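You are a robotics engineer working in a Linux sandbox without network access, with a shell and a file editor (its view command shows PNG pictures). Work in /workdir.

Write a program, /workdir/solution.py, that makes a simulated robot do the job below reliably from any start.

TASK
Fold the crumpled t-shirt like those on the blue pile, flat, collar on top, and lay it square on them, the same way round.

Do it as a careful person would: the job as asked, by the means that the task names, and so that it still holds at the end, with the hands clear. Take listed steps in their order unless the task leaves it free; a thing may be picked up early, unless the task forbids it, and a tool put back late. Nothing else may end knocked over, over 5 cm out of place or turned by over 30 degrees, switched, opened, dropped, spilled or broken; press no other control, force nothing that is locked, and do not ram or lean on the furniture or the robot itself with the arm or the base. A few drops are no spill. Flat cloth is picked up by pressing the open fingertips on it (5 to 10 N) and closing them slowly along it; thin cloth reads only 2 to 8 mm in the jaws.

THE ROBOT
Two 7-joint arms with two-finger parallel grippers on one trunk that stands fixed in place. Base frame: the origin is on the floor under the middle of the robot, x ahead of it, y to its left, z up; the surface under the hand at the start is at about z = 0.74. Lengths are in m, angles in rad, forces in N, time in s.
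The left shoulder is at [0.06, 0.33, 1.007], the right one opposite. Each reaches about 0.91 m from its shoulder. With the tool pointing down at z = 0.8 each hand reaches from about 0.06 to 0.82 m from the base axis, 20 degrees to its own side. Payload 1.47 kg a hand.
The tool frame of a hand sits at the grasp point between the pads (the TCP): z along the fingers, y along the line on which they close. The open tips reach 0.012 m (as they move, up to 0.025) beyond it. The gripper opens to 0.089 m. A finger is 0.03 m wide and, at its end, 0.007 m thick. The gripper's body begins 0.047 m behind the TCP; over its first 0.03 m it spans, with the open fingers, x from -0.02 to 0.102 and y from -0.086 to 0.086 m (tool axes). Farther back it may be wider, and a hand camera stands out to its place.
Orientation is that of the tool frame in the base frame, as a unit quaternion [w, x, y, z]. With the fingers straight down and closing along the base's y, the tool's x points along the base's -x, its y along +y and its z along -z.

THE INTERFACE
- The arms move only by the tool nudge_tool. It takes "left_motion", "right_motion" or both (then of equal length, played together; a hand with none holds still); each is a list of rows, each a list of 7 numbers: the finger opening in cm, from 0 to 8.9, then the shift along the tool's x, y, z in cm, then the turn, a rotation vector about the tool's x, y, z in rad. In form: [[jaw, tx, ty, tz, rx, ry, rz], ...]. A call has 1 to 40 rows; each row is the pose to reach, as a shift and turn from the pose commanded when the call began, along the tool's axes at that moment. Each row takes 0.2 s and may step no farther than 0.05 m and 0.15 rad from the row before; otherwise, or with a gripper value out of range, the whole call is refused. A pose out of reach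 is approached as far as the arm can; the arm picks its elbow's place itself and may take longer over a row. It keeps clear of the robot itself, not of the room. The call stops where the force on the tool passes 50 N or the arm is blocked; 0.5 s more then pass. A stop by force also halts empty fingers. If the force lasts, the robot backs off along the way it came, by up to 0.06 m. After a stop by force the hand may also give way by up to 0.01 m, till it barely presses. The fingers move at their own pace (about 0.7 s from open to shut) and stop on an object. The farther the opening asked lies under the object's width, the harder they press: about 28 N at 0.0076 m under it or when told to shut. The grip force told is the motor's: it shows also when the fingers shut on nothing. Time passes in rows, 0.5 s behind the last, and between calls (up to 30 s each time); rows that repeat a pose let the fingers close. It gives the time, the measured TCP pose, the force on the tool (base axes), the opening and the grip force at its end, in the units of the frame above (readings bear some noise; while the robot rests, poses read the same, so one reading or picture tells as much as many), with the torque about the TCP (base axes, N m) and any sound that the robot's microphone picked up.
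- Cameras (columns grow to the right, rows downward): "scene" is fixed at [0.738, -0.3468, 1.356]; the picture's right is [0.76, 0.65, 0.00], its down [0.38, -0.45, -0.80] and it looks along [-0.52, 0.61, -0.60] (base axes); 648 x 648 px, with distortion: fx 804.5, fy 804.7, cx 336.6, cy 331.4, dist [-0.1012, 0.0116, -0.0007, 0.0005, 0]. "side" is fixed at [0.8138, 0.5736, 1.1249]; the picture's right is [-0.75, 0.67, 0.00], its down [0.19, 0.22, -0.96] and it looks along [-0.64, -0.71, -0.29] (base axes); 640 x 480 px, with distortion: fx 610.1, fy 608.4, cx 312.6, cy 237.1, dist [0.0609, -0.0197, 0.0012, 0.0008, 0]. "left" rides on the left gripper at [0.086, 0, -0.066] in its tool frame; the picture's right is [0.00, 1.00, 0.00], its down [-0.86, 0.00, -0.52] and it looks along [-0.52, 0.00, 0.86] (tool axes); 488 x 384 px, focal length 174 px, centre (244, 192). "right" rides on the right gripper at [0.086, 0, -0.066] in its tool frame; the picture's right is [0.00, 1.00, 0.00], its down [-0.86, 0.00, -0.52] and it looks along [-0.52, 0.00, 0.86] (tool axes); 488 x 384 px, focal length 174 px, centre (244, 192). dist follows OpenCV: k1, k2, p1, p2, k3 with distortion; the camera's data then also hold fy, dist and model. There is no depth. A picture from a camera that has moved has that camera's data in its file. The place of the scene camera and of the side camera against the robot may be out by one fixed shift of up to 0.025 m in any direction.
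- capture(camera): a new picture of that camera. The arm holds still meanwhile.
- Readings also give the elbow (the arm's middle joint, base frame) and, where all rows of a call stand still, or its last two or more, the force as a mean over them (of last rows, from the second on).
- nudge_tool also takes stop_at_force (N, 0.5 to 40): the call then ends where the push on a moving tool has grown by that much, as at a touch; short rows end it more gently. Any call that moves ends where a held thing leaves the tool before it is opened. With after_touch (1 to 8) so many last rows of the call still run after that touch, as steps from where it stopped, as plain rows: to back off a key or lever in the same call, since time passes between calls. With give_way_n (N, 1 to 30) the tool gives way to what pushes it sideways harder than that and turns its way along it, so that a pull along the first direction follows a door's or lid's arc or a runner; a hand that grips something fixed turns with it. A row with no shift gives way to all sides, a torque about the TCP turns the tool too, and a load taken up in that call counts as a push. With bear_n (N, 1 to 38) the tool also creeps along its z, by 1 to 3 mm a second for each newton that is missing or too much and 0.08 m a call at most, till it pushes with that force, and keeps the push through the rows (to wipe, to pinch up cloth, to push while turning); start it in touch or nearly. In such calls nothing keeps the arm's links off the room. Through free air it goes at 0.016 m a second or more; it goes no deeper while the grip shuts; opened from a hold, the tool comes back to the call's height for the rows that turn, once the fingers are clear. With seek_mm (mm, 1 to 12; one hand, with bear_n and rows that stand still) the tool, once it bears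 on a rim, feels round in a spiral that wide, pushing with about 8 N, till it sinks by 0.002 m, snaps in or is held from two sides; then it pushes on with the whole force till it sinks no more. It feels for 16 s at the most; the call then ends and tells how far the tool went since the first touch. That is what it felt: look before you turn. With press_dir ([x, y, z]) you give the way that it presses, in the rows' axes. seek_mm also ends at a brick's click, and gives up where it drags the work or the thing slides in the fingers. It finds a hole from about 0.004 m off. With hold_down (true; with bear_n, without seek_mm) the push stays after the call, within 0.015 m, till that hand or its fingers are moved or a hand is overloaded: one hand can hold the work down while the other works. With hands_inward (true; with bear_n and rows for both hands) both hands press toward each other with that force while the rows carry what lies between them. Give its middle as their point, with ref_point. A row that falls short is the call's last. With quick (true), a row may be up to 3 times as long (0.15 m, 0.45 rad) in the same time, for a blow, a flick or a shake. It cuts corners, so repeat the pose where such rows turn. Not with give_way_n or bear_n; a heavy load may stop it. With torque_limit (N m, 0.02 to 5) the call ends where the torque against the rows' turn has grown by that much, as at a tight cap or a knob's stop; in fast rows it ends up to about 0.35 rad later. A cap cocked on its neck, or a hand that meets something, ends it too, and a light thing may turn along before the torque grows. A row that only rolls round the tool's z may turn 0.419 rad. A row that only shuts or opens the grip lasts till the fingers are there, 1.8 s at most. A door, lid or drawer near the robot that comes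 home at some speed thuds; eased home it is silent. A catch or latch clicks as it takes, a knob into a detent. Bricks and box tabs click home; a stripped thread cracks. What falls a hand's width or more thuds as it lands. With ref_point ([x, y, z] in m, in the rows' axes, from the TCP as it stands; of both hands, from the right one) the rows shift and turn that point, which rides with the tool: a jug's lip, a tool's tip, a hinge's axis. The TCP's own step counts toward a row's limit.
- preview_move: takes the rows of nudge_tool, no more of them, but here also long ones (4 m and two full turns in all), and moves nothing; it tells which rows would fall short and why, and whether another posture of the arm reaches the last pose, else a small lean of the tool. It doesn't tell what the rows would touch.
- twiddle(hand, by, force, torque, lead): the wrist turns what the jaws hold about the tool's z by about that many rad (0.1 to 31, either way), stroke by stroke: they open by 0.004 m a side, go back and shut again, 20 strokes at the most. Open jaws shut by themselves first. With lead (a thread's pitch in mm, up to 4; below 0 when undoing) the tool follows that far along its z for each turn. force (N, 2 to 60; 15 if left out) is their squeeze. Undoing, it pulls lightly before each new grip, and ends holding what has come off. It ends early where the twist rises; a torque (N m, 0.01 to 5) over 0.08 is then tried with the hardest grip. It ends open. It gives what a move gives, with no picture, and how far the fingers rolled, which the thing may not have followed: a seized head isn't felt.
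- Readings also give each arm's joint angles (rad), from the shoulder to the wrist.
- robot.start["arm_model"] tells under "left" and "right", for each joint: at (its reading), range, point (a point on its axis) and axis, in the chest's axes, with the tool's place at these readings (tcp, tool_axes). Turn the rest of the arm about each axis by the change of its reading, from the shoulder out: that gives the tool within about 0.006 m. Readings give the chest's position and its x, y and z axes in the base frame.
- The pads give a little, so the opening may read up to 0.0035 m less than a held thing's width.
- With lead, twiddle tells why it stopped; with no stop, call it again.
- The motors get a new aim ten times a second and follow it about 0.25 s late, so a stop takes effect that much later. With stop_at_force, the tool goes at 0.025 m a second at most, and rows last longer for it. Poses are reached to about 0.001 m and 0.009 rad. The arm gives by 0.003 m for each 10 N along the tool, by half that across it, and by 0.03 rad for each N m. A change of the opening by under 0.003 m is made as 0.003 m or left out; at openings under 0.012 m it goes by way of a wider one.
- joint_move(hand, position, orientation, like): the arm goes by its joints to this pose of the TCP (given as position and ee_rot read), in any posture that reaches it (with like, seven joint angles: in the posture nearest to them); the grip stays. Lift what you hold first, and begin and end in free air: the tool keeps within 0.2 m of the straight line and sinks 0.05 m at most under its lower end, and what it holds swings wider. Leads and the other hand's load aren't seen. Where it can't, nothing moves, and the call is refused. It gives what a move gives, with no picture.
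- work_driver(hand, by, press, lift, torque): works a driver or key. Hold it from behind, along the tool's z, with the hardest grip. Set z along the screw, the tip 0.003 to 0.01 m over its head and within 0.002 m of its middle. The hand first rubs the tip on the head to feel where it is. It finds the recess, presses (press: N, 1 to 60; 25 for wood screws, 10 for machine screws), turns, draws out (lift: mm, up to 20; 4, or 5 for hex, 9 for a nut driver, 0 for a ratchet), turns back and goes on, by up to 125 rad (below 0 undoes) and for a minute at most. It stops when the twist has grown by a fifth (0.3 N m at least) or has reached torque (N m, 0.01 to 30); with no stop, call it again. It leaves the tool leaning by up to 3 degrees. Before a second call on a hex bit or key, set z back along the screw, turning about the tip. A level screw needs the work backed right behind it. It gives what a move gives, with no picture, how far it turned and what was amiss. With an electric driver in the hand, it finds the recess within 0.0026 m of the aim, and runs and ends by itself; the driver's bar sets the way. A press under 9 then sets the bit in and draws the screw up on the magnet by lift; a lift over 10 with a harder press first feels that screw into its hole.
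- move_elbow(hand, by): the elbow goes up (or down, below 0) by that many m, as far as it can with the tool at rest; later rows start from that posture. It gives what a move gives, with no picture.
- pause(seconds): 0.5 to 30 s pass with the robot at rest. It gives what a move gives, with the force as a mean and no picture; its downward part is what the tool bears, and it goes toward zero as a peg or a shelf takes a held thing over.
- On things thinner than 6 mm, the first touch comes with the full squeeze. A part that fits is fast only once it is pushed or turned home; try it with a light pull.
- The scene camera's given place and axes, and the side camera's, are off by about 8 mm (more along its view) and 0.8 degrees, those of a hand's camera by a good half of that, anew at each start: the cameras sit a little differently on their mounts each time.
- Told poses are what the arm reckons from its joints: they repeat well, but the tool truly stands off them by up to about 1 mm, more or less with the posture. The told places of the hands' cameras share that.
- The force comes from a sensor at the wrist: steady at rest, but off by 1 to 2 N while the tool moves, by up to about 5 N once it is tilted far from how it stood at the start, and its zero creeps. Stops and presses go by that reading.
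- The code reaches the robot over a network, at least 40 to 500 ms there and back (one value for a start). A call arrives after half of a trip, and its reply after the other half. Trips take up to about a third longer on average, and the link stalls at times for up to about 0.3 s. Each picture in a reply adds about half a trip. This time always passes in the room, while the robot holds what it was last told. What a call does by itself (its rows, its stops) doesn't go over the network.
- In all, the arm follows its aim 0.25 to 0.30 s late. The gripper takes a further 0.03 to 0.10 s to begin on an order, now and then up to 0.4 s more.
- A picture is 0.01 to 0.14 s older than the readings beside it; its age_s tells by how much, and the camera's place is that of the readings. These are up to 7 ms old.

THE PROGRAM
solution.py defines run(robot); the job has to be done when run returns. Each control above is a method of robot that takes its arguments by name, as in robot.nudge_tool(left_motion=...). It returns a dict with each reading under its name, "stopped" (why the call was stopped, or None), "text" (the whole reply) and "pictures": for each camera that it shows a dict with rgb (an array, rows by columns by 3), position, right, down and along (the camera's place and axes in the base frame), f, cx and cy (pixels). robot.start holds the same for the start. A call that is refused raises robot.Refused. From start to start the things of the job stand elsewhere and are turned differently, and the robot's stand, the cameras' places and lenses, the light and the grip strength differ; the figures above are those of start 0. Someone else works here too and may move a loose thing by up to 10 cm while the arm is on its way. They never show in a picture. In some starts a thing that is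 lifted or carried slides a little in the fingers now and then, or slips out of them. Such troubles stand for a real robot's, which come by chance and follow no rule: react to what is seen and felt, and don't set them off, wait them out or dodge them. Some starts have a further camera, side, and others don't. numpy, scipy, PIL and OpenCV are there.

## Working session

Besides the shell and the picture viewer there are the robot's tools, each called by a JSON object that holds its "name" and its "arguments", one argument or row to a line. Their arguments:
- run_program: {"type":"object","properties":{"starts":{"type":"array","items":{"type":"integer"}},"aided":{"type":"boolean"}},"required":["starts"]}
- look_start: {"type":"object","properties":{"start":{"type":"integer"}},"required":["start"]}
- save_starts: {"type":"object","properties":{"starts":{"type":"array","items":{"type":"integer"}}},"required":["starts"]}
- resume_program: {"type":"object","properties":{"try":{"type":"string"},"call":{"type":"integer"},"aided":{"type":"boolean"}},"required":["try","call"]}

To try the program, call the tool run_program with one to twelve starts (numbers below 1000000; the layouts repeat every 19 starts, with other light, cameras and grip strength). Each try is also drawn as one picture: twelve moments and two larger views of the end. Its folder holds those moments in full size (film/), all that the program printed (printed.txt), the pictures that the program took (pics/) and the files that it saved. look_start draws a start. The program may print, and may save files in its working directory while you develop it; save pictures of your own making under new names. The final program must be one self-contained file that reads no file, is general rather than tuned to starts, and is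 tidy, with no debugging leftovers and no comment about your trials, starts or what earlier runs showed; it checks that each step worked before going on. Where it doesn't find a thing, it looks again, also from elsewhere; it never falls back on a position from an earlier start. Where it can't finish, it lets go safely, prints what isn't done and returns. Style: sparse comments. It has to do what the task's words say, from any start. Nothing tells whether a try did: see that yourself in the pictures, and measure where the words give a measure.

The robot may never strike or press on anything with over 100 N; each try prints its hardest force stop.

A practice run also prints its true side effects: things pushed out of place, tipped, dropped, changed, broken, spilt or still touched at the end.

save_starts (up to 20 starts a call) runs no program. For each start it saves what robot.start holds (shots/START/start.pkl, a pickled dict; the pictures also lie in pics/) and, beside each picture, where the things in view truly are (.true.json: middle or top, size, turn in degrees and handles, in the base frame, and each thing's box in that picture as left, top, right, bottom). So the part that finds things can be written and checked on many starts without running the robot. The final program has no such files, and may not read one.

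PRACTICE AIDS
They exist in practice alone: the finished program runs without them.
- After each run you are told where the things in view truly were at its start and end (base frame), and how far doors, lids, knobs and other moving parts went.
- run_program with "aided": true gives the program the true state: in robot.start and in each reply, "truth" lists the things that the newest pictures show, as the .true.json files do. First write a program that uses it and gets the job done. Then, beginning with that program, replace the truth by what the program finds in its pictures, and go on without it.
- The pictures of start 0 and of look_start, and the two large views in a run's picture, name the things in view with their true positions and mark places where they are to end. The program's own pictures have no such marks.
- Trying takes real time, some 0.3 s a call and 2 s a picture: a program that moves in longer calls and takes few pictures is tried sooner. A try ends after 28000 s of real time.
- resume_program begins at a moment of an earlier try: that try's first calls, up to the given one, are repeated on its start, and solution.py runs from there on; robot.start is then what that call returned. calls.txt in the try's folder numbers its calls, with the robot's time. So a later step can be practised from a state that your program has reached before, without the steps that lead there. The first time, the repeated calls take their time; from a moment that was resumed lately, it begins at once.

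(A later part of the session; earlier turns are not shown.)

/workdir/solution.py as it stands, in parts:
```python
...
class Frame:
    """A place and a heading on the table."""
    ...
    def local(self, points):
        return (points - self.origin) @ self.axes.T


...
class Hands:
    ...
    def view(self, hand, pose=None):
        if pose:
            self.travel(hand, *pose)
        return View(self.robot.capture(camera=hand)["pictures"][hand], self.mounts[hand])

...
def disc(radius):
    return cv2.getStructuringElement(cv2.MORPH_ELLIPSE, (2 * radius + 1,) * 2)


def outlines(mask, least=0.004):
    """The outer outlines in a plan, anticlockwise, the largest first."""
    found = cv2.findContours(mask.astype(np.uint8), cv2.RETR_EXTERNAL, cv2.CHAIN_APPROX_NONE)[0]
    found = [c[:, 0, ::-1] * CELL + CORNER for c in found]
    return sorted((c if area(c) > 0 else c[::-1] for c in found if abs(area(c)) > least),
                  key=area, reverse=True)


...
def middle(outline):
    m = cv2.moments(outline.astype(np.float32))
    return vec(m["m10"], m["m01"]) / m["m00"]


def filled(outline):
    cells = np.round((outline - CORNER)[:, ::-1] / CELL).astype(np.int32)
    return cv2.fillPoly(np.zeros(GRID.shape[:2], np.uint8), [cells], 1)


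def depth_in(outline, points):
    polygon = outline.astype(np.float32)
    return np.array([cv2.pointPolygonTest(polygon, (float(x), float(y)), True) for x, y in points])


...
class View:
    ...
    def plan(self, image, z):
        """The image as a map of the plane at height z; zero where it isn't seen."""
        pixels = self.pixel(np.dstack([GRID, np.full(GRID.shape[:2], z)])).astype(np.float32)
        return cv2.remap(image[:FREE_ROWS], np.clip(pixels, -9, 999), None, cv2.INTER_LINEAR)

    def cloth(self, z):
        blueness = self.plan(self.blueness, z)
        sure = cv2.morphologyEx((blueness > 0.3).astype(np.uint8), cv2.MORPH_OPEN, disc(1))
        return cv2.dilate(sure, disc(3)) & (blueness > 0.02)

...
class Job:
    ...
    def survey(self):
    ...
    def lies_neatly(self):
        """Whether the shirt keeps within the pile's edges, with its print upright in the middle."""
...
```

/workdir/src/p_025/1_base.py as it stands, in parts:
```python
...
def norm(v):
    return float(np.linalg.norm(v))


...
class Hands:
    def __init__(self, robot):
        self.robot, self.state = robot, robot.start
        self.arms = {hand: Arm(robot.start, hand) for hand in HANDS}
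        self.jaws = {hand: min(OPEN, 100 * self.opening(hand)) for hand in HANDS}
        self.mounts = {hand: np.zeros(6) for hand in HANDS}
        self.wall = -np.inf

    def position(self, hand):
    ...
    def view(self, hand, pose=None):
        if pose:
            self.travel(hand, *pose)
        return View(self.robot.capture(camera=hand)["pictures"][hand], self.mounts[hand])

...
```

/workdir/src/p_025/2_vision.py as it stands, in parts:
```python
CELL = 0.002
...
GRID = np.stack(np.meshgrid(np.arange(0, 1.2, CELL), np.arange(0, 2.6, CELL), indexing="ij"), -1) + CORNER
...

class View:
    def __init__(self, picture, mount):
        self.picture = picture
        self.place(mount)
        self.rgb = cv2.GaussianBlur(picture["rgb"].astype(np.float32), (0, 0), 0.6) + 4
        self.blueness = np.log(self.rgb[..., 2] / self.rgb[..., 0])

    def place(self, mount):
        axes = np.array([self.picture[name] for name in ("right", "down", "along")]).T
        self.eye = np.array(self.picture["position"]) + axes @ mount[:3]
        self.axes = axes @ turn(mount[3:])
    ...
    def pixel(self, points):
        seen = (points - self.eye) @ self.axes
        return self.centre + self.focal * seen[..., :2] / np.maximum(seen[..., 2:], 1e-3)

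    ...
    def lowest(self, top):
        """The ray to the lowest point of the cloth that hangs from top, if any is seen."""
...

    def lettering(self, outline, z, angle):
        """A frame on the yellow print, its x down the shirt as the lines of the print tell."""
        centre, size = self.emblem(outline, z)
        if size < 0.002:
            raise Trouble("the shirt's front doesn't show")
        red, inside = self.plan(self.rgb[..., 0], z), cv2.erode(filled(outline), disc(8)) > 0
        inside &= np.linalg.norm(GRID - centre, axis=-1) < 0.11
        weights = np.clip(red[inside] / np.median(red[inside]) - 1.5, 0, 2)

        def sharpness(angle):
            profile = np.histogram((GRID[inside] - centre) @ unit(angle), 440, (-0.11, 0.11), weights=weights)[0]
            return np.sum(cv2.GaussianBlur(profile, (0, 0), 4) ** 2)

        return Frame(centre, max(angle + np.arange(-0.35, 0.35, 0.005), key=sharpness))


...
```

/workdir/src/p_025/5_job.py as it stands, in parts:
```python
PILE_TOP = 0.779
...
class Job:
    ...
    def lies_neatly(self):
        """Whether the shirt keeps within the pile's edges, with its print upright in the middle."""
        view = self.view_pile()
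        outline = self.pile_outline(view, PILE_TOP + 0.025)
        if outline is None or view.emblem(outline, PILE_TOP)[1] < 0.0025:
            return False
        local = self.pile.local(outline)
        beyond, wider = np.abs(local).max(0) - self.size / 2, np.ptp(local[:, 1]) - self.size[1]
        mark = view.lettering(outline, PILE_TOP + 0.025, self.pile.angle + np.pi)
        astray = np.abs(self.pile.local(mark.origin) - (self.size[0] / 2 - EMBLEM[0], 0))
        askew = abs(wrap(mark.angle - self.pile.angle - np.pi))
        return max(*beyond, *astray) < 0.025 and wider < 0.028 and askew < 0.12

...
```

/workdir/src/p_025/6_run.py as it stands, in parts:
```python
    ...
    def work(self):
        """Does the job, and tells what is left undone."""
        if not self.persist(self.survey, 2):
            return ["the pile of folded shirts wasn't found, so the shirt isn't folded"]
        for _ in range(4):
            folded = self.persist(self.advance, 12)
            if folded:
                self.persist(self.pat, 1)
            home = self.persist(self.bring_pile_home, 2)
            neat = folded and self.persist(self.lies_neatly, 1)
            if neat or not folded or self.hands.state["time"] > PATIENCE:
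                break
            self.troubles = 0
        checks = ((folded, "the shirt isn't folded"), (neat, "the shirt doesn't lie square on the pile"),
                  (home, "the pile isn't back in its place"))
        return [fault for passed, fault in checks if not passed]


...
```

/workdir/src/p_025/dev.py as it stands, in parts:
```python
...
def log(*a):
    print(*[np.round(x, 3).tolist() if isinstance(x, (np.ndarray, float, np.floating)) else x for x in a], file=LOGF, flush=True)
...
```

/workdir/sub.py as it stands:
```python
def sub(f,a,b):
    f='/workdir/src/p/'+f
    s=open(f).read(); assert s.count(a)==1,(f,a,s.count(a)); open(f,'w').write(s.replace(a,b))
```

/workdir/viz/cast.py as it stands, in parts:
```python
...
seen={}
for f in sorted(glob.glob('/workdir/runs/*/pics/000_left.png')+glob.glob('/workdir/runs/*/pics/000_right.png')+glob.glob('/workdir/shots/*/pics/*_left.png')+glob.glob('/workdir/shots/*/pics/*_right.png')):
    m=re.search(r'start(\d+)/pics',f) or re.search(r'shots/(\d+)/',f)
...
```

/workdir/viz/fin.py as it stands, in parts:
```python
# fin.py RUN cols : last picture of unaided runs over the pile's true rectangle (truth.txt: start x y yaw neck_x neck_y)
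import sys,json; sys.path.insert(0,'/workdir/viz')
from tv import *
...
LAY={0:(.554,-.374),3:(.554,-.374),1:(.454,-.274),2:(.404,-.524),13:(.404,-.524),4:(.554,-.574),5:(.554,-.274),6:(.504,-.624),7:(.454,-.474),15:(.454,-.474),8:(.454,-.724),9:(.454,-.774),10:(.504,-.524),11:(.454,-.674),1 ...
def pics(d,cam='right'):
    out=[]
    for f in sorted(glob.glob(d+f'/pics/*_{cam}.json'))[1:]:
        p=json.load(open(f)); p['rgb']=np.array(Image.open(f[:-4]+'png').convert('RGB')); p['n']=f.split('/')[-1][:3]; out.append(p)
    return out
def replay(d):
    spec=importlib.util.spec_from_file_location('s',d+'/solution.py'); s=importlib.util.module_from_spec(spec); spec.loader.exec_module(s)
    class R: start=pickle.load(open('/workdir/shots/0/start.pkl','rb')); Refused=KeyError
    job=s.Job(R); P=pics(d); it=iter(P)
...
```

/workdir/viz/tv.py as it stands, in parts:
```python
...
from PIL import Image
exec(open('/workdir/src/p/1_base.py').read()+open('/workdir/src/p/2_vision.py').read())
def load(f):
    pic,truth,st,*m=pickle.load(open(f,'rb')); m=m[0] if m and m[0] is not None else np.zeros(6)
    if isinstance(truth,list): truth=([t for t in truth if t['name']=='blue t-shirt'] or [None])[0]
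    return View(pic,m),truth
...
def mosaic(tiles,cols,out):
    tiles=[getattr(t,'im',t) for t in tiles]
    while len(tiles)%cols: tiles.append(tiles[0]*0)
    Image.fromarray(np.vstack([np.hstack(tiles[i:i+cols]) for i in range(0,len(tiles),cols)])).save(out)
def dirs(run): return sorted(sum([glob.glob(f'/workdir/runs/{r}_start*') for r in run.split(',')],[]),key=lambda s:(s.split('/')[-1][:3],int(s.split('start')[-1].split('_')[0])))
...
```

```bash
cd /workdir && PYTHONPATH=/workdir python3 - <<'E'
from sub import sub
sub('1_base.py', """        self.wall = -np.inf
""", """        self.casts = {hand: colour_cast(robot.start["pictures"][hand]) for hand in HANDS}
        self.wall = -np.inf
""")
sub('1_base.py', """["pictures"][hand], self.mounts[hand])""", """["pictures"][hand], self.mounts[hand], self.casts[hand])""")
sub('2_vision.py', """class View:
    def __init__(self, picture, mount):
""", """def colour_cast(picture):
    \"\"\"How much too blue a hand's camera is, going by the white gripper housing at the picture's foot.\"\"\"
    red, _, blue = np.median(picture["rgb"][-10:, 170:320], (0, 1)) + 4
    cast = np.log(blue / red)
    return cast - np.clip(cast, -0.2, 0.2)


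class View:
    def __init__(self, picture, mount, cast=0.0):
""")
sub('2_vision.py', "np.log(self.rgb[..., 2] / self.rgb[..., 0])", "np.log(self.rgb[..., 2] / self.rgb[..., 0]) - cast")
E
sh build.sh && cat > viz/t_cast.py <<'E'
import sys; sys.path.insert(0,'/workdir/viz'); sys.path.insert(0,'/workdir')
from fin import *
import solution as s
def first(d,cam): return dict(rgb=np.array(Image.open(d+f'/pics/000_{cam}.png').convert('RGB')))
d='/workdir/runs/025_start2866'; c=s.colour_cast(first(d,'left')); print('cast',c,s.colour_cast(first(d,'right')))
L=pics(d,'left'); top=np.array([0.46,-0.08,1.68]); T=[]
for k in range(0,72,6):
    rays=[]
    for p in L[k:k+2]:
        v=s.View(p,np.zeros(6),c); r=v.lowest(top); rays.append((v.eye,r))
        if k<24:
            im=p['rgb'][:230].copy()
            if r is not None: cv2.circle(im,tuple(v.pixel(v.eye+0.3*r).astype(int).tolist()),4,(0,255,0),-1)
            T.append(im)
    (a,u),(b,w)=rays
    if u is None or w is None: print(k,None); continue
    x,y=np.linalg.lstsq(np.c_[u,-w],b-a,rcond=None)[0]; print(k,np.round((a+x*u+b+y*w)/2,3),'gap %.3f'%norm(a+x*u-b-y*w),end=' | ')
mosaic(T,4,'/workdir/viz/b.png'); print()
# the right camera under made-up casts
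for run in ('025_start2826','025_start2886','023_start2320'):
    d='/workdir/runs/'+run; P=pics(d)
    for g in (0,-0.86,0.86):
        tint=lambda p: dict(p,rgb=np.clip(p['rgb']*np.exp([-g*0.45,0,g*0.55]),0,255).astype('u1'))
        class R: start=dict(pickle.load(open('/workdir/shots/0/start.pkl','rb')),pictures={h:tint(first(d,h)) for h in s.HANDS}); Refused=KeyError
        job=s.Job(R); it=iter(P); job.hands.travel=lambda *a:None
        V=lambda p: s.View(tint(p),job.hands.mounts['right'],job.hands.casts['right'])
        job.hands.view=lambda hand,pose=None: V(next(it))
        try:
            job.survey(); job.hands.view=lambda hand,pose=None: V(P[-1])
            print(run,g,'home',np.round(job.home.origin,3),round(job.home.angle,3),'size',np.round(job.size,3),'near %.3f end %.3f'%(job.near,job.right_end),'neat',job.lies_neatly())
        except Exception as e: print(run,g,repr(e))
E
python3 viz/t_cast.py
```

```text
cast -0.6694985703673961 0.0
0 [ 0.523 -0.025  0.912] gap 0.001 | 6 [ 0.527 -0.047  0.953] gap 0.001 | 12 [ 0.482 -0.05   1.148] gap 0.003 | 18 [ 0.583 -0.086  1.078] gap 0.002 | 24 [ 0.491 -0.053  0.946] gap 0.002 | 30 [ 0.534 -0.068  1.208] gap 0.007 | 36 [ 0.504 -0.041  1.014] gap 0.001 | 42 [ 0.481 -0.088  1.041] gap 0.004 | 48 [ 0.482 -0.158  1.053] gap 0.000 | 54 [ 0.492 -0.042  1.139] gap 0.004 | 60 [ 0.554 -0.091  1.074] gap 0.001 | 66 [ 0.494 -0.022  1.031] gap 0.000 | 
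025_start2826 0 home [ 0.503 -0.675] 0.022 size [0.363 0.284] near 0.274 end -1.098 neat True
025_start2826 -0.86 home [ 0.504 -0.675] 0.019 size [0.361 0.281] near 0.276 end -1.095 neat True
025_start2826 0.86 home [ 0.502 -0.674] 0.02 size [0.368 0.287] near 0.270 end -1.100 neat True
025_start2886 0 home [ 0.401 -0.024] 0.018 size [0.362 0.282] near 0.171 end -0.450 neat True
025_start2886 -0.86 home [ 0.402 -0.024] 0.016 size [0.361 0.279] near 0.173 end -0.448 neat True
025_start2886 0.86 home [ 0.4   -0.023] 0.017 size [0.365 0.285] near 0.168 end -0.452 neat True
023_start2320 0 home [ 0.4   -0.525] 0.019 size [0.364 0.283] near 0.172 end -0.950 neat True
023_start2320 -0.86 home [ 0.4   -0.525] 0.018 size [0.364 0.283] near 0.174 end -0.950 neat True
023_start2320 0.86 ValueError('zero-size array to reduction operation minimum which has no identity')
numpy/_core/fromnumeric.py:3860: RuntimeWarning: Mean of empty slice.
  return _methods._mean(a, axis=axis, dtype=dtype,
numpy/_core/_methods.py:144: RuntimeWarning: invalid value encountered in scalar divide
  ret = ret.dtype.type(ret / rcount)
```

```bash
cd /workdir && cat > viz/t_crease.py <<'E'
import sys; sys.path.insert(0,'/workdir/viz'); sys.path.insert(0,'/workdir')
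from fin import *
import solution as s
def crease(v,o,fr):
    light=v.plan(v.rgb.max(2),0.804); inside=cv2.erode(s.filled(o),s.disc(3))>0
    around=cv2.medianBlur(np.clip(light,0,255).astype('u1'),21)
    x=fr.local(s.GRID)[...,0]
    return [round(np.count_nonzero(inside&(x<0.05)&(light<t*around))*0.04,1) for t in (0.6,0.7,0.8)]
out=[]
for d in dirs('023,025'):
    sid=int(d.split('start')[-1])
    if sid==2866: continue
    v=s.View(pics(d)[-1],np.zeros(6)); c=np.array(LAY[sid%19])
    o=max(s.outlines(v.cloth(0.804),0.05),key=lambda o:s.depth_in(o,[c])[0]); out.append((crease(v,o,s.Frame(c,0)),sid))
for d in dirs('022,024'):
    sid=int(d.split('start')[-1])
    for f in sorted(glob.glob(d+'/cap_*_end.pkl')):
        p=pickle.load(open(f,'rb'))[0]; v=s.View(p,np.zeros(6)); c=np.array(LAY[sid%19])
        o=max(s.outlines(v.cloth(0.804),0.05),key=lambda o:s.depth_in(o,[c])[0]); out.append((crease(v,o,s.Frame(c,0)),f"{sid}#{f.split('cap_')[1][:3]}"))
out.sort(key=lambda r:-r[0][1]-0.01*r[0][2]); print(len(out)); [print(r) for r in out[:12]]
E
python3 viz/t_crease.py
```

```text
48
([np.float64(2.4), np.float64(10.5), np.float64(19.8)], '2080#143')
([np.float64(1.9), np.float64(7.9), np.float64(18.6)], 2987)
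([np.float64(1.1), np.float64(6.4), np.float64(16.7)], '2619#122')
([np.float64(0.8), np.float64(5.8), np.float64(13.4)], 2806)
([np.float64(0.8), np.float64(5.3), np.float64(13.3)], '2539#122')
([np.float64(0.3), np.float64(5.3), np.float64(10.8)], 2360)
([np.float64(0.6), np.float64(5.1), np.float64(12.0)], 2420)
([np.float64(0.0), np.float64(5.1), np.float64(11.1)], '2208#127')
([np.float64(0.4), np.float64(4.9), np.float64(10.5)], 2440)
([np.float64(1.2), np.float64(4.8), np.float64(11.2)], 2320)
([np.float64(0.2), np.float64(4.8), np.float64(11.2)], '2060#108')
([np.float64(0.4), np.float64(4.7), np.float64(12.6)], '2125#158')
```

View /workdir/viz/b.png

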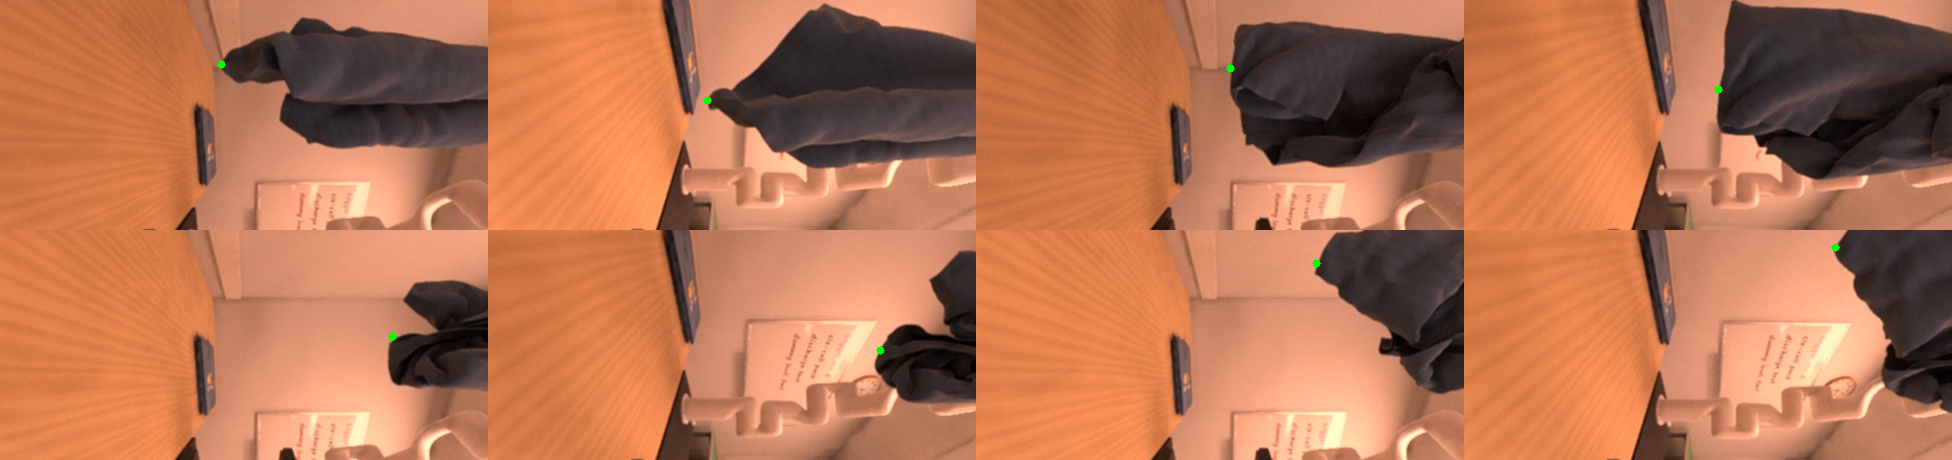

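```bash
cd /workdir && PYTHONPATH=/workdir python3 - <<'E'
from sub import sub
sub('2_vision.py', "np.clip(cast, -0.2, 0.2)", "np.clip(cast, -0.2, 0.1)")
sub('2_vision.py', """    def lettering(self, outline, z, angle):
""", """    def creases(self, outline, z, mark):
        \"\"\"The area of sharp shadows within an outline, away from the print at mark and the collar above it.\"\"\"
        light = np.clip(self.plan(self.rgb.max(2), z), 0, 255).astype(np.uint8)
        down, across = np.moveaxis(mark.local(GRID), -1, 0)
        plain = (cv2.erode(filled(outline), disc(4)) > 0) & ((down > 0.075) | (np.abs(across) > 0.105))
        return np.count_nonzero(plain & (light < 0.75 * cv2.medianBlur(light, 21))) * CELL ** 2

    def lettering(self, outline, z, angle):
""")
E
sh build.sh && python3 viz/t_cast.py 2>&1 | tail -9 | cut -c1-130; python3 - <<'E'
s=open('/workdir/viz/t_crease.py').read()
a=s.index('def crease'); b=s.index('out=[]')
s=s[:a]+"def crease(v,o,fr):\n    return round(1e4*v.creases(o,0.804,v.lettering(o,0.804,np.pi)),1)\n"+s[b:]
s=s.replace("out.sort(key=lambda r:-r[0][1]-0.01*r[0][2]); print(len(out)); [print(r) for r in out[:12]]","out.sort(key=lambda r:-r[0]); print(len(out),[(float(a),b) for a,b in out[:14]])")
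open('/workdir/viz/t_crease.py','w').write(s)
E
python3 viz/t_crease.py
```

```text
025_start2826 0 home [ 0.503 -0.675] 0.022 size [0.363 0.284] near 0.274 end -1.098 neat True
025_start2826 -0.86 home [ 0.504 -0.675] 0.019 size [0.361 0.281] near 0.276 end -1.095 neat True
025_start2826 0.86 home [ 0.503 -0.674] 0.021 size [0.366 0.285] near 0.270 end -1.098 neat True
025_start2886 0 home [ 0.401 -0.024] 0.018 size [0.362 0.282] near 0.171 end -0.450 neat True
025_start2886 -0.86 home [ 0.402 -0.024] 0.016 size [0.361 0.279] near 0.173 end -0.448 neat True
025_start2886 0.86 home [ 0.4   -0.023] 0.017 size [0.364 0.284] near 0.168 end -0.450 neat True
023_start2320 0 home [ 0.4   -0.525] 0.019 size [0.364 0.283] near 0.172 end -0.950 neat True
023_start2320 -0.86 home [ 0.4   -0.525] 0.018 size [0.364 0.283] near 0.174 end -0.950 neat True
023_start2320 0.86 home [ 0.399 -0.524] 0.019 size [0.37  0.289] near 0.177 end -0.950 neat True
48 [(7.1, 2987), (7.1, '2080#143'), (4.5, '2619#122'), (0.6, '2125#158'), (0.1, 2340), (0.1, 2907), (0.0, 2280), (0.0, 2300), (0.0, 2320), (0.0, 2360), (0.0, 2380), (0.0, 2400), (0.0, 2420), (0.0, 2440)]
```

```bash
cd /workdir && PYTHONPATH=/workdir python3 - <<'E'
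from sub import sub
sub('5_job.py', '"""Whether the shirt keeps within the pile\'s edges, with its print upright in the middle."""', '"""Whether the shirt lies smooth within the pile\'s edges, with its print upright in the middle."""')
sub('5_job.py', "        return max(*beyond, *astray) < 0.025 and wider < 0.028 and askew < 0.12",
"""        smooth = view.creases(outline, PILE_TOP + 0.025, mark) < 0.0003
        return smooth and max(*beyond, *astray) < 0.025 and wider < 0.028 and askew < 0.12""")
sub('6_run.py', "the shirt doesn't lie square on the pile", "the shirt doesn't lie smooth and square on the pile")
E
sh build.sh e14 && sh dry/all.sh 2>&1 | grep -v "drift" | cut -c1-120 | tr '\n' ';'; echo; sh build.sh; python3 viz/t_cast.py 2>&1 | tail -9 | awk '{print $1,$2,$NF}' | tr '\n' ';'; echo
python3 - <<'E'
import ast,re
src=open('/workdir/solution.py').read(); t=ast.parse(src)
names={n.name for n in ast.walk(t) if isinstance(n,(ast.FunctionDef,ast.ClassDef))}|{n.id for n in ast.walk(t) if isinstance(n,ast.Name) and isinstance(n.ctx,ast.Store)}|{n.attr for n in ast.walk(t) if isinstance(n,ast.Attribute) and isinstance(n.ctx,ast.Store)}
print('used once:',[n for n in names if len(re.findall(r'\b'+n+r'\b',src))<2], len(src.splitlines()),'lines')
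print([l.strip() for l in src.splitlines() if '#' in l])
E
cp solution.py sol_final.py
cat > src/p/clock.py <<'E'


_run = run


def run(robot):
    import time
    began = time.time()

    class Timed:
        start, Refused = robot.start, robot.Refused

        def __getattr__(self, name):
            if time.time() - began > 4900:
                raise RuntimeError("practice try cut off by the clock")
            return getattr(robot, name)

    _run(Timed())
E
cat sol_final.py src/p/clock.py > solution.py; cd /tmp && python3 -c "import sys; sys.path.insert(0,'/workdir'); import solution"
```

```text
== 17 [ 0.4  -0.02] time 278 calls 143;== 2 [ 0.4  -0.52] time 232 calls 119;== 16 [ 0.4  -0.67] time 236 calls 120;== 9 [ 0.45 -0.77] time 238 calls 122;== 0 [ 0.55 -0.37] time 238 calls 123;== 1 [ 0.45 -0.27] time 220 calls 113;== 4 [ 0.55 -0.57] time 229 calls 117;== 5 [ 0.55 -0.27] time 242 calls 124;== 6 [ 0.5  -0.62] time 233 calls 119;== 14 [ 0.5  -0.67] time 234 calls 119;
025_start2826 0 True;025_start2826 -0.86 True;025_start2826 0.86 True;025_start2886 0 True;025_start2886 -0.86 True;025_start2886 0.86 True;023_start2320 0 True;023_start2320 -0.86 True;023_start2320 0.86 True;
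used once: ['__call__'] 1129 lines
["# Half a shirt from the front: down from the collar's top, and across towards the wearer's left.", 'CREEP = 0.035  # A shirt on the pile runs ahead by about this share of the way that the pile is slid.', '# Looking', '# Taking hold and letting go', '# Untangling', '# Folding', '# The whole job', "# Held by the back of its shoulders, the shirt's front sags a little."]
```

{"name": "run_program", "arguments": {
  "starts": [2866,3046,3049,3050],
  "aided": false
}}

```text
start 2866: the program ran to its end; ended at 304 s after 121 calls; force stops 0; side effects: none; picture: runs/026_start2866/film.png
truly, at the start (base frame, m): blue t-shirt middle [0.448, -0.16, 0.787], its own corners (two of the hem, then the upper outer ends) [[0.512, -0.216, 0.741], [0.504, -0.165, 0.741], [0.445, -0.035, 0.741], [0.534, -0.107, 0.741]], the middle of its top edge [0.469, -0.157, 0.838], 12% lying open; folded blue t-shirt middle [0.404, -0.674, 0.769], turned -89.0 degrees; folded blue t-shirt middle [0.421, -0.669, 0.749], turned -91.0 degrees
truly, at the end (base frame, m): blue t-shirt middle [0.383, -0.682, 0.79], its own corners (two of the hem, then the upper outer ends) [[0.523, -0.658, 0.781], [0.526, -0.749, 0.78], [0.425, -0.634, 0.791], [0.429, -0.712, 0.78]], the middle of its top edge [0.563, -0.682, 0.781], 29% lying open
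truly, parts that move: brown kit box lid flap turns from 90 (shut) to 0 (open) degrees: 0 at the start, 0 to 0 on the way, 0 at the end
The shirt lies folded on the pile.

start 3046: the program ran to its end; ended at 319 s after 120 calls; force stops 0; side effects: none; picture: runs/026_start3046/film.png
truly, at the start (base frame, m): blue t-shirt middle [0.447, -0.18, 0.787], its own corners (two of the hem, then the upper outer ends) [[0.511, -0.236, 0.741], [0.503, -0.185, 0.741], [0.444, -0.055, 0.741], [0.533, -0.127, 0.741]], the middle of its top edge [0.468, -0.177, 0.838], 12% lying open; folded blue t-shirt middle [0.504, -0.624, 0.769], turned -89.0 degrees; folded blue t-shirt middle [0.521, -0.619, 0.749], turned -91.0 degrees
truly, at the end (base frame, m): blue t-shirt middle [0.479, -0.627, 0.791], its own corners (two of the hem, then the upper outer ends) [[0.606, -0.581, 0.785], [0.593, -0.676, 0.792], [0.518, -0.597, 0.795], [0.543, -0.657, 0.78]], the middle of its top edge [0.669, -0.64, 0.781], 30% lying open
The shirt lies folded on the pile.

start 3049: the program ran to its end; ended at 327 s after 124 calls; force stops 0; side effects: none; picture: runs/026_start3049/film.png
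truly, at the start (base frame, m): blue t-shirt middle [0.436, -0.358, 0.787], its own corners (two of the hem, then the upper outer ends) [[0.517, -0.383, 0.741], [0.489, -0.34, 0.741], [0.383, -0.245, 0.741], [0.494, -0.275, 0.741]], the middle of its top edge [0.454, -0.347, 0.838], 12% lying open; folded blue t-shirt middle [0.454, -0.774, 0.769], turned -89.0 degrees; folded blue t-shirt middle [0.471, -0.769, 0.749], turned -91.0 degrees
truly, at the end (base frame, m): blue t-shirt middle [0.429, -0.782, 0.789], its own corners (two of the hem, then the upper outer ends) [[0.561, -0.723, 0.781], [0.536, -0.84, 0.794], [0.482, -0.731, 0.787], [0.481, -0.816, 0.78]], the middle of its top edge [0.621, -0.792, 0.781], 30% lying open
truly, parts that move: brown kit box lid flap turns from 90 (shut) to 0 (open) degrees: 0 at the start, 0 to 0 on the way, 0 at the end
The shirt lies folded on the pile.

start 3050: the program ran to its end; ended at 281 s after 118 calls; force stops 0; side effects: none; picture: runs/026_start3050/film.png
truly, at the start (base frame, m): blue t-shirt middle [0.547, 0.007, 0.787], its own corners (two of the hem, then the upper outer ends) [[0.619, -0.038, 0.741], [0.603, 0.011, 0.741], [0.525, 0.13, 0.741], [0.624, 0.073, 0.741]], the middle of its top edge [0.567, 0.013, 0.838], 12% lying open; folded blue t-shirt middle [0.504, -0.524, 0.769], turned -89.0 degrees; folded blue t-shirt middle [0.521, -0.519, 0.749], turned -91.0 degrees
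truly, at the end (base frame, m): blue t-shirt middle [0.479, -0.524, 0.79], its own corners (two of the hem, then the upper outer ends) [[0.609, -0.477, 0.781], [0.598, -0.56, 0.784], [0.525, -0.465, 0.79], [0.526, -0.545, 0.78]], the middle of its top edge [0.666, -0.522, 0.781], 30% lying open
The shirt lies folded on the pile.
```

```bash
cd /workdir && cp sol_final.py solution.py && diff <(cat runs/026_start3046/solution.py) solution.py | grep -c '^>' ; diff runs/026_start3046/solution.py solution.py | grep -c '^<'; grep -n "import\|time\.time\|open(" solution.py; tail -9 solution.py; (cd /tmp && python3 -c "import sys; sys.path.insert(0,'/workdir'); import solution; print('imports ok')"); python3 viz/fin.py 026 4; grep -c "left the tool\|slipped" runs/02[356]_*/printed.txt | grep -v ":0"
```

```text
0
18
7:import cv2
8:import numpy as np
9:from scipy.optimize import least_squares
10:from scipy.spatial import cKDTree
11:from scipy.spatial.transform import Rotation, Slerp
        return [fault for passed, fault in checks if not passed]


def run(robot):
    job = Job(robot)
    undone = job.work()
    for hand in HANDS:
        job.persist(lambda: job.rest(hand), 1)
    print("Not done: " + "; ".join(undone) + "." if undone else "The shirt lies folded on the pile.")
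imports ok
2866 far,left [17.5 13.9] near,right [-18.5 -15.4] size [36.  29.3] print [-1.7 -0.8] deg -0.3 home seen [ 0.401 -0.675] pile assumed
3046 far,left [17.9 15. ] near,right [-19.9 -15. ] size [37.9 30. ] print [-1.6 -0.5] deg -0.6 home seen [ 0.499 -0.625] pile assumed
3049 far,left [17.9 15.4] near,right [-19.1 -15.5] size [37.  30.9] print [-1.7 -0.9] deg 0.6 home seen [ 0.45  -0.775] pile assumed
3050 far,left [17.7 14.9] near,right [-18.9 -14.8] size [36.7 29.7] print [-1.6 -0.2] deg 2.3 home seen [ 0.502 -0.524] pile assumed
runs/023_start2380/printed.txt:1
runs/025_start2846/printed.txt:1
runs/025_start2906/printed.txt:1
runs/025_start2927/printed.txt:1
```

View /workdir/viz/a.png

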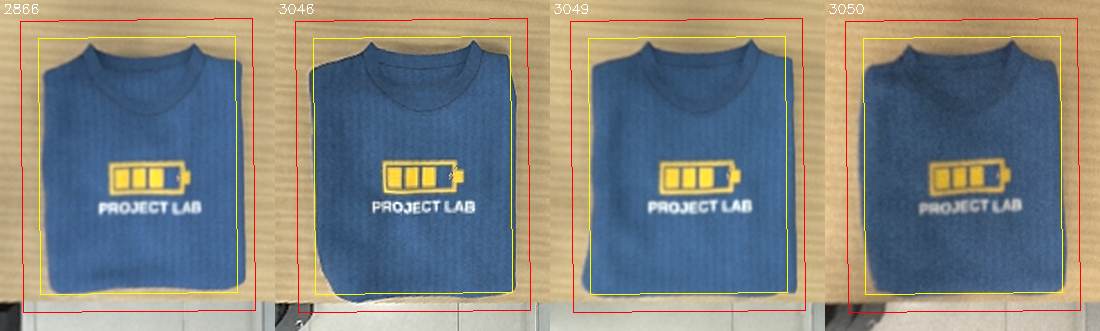

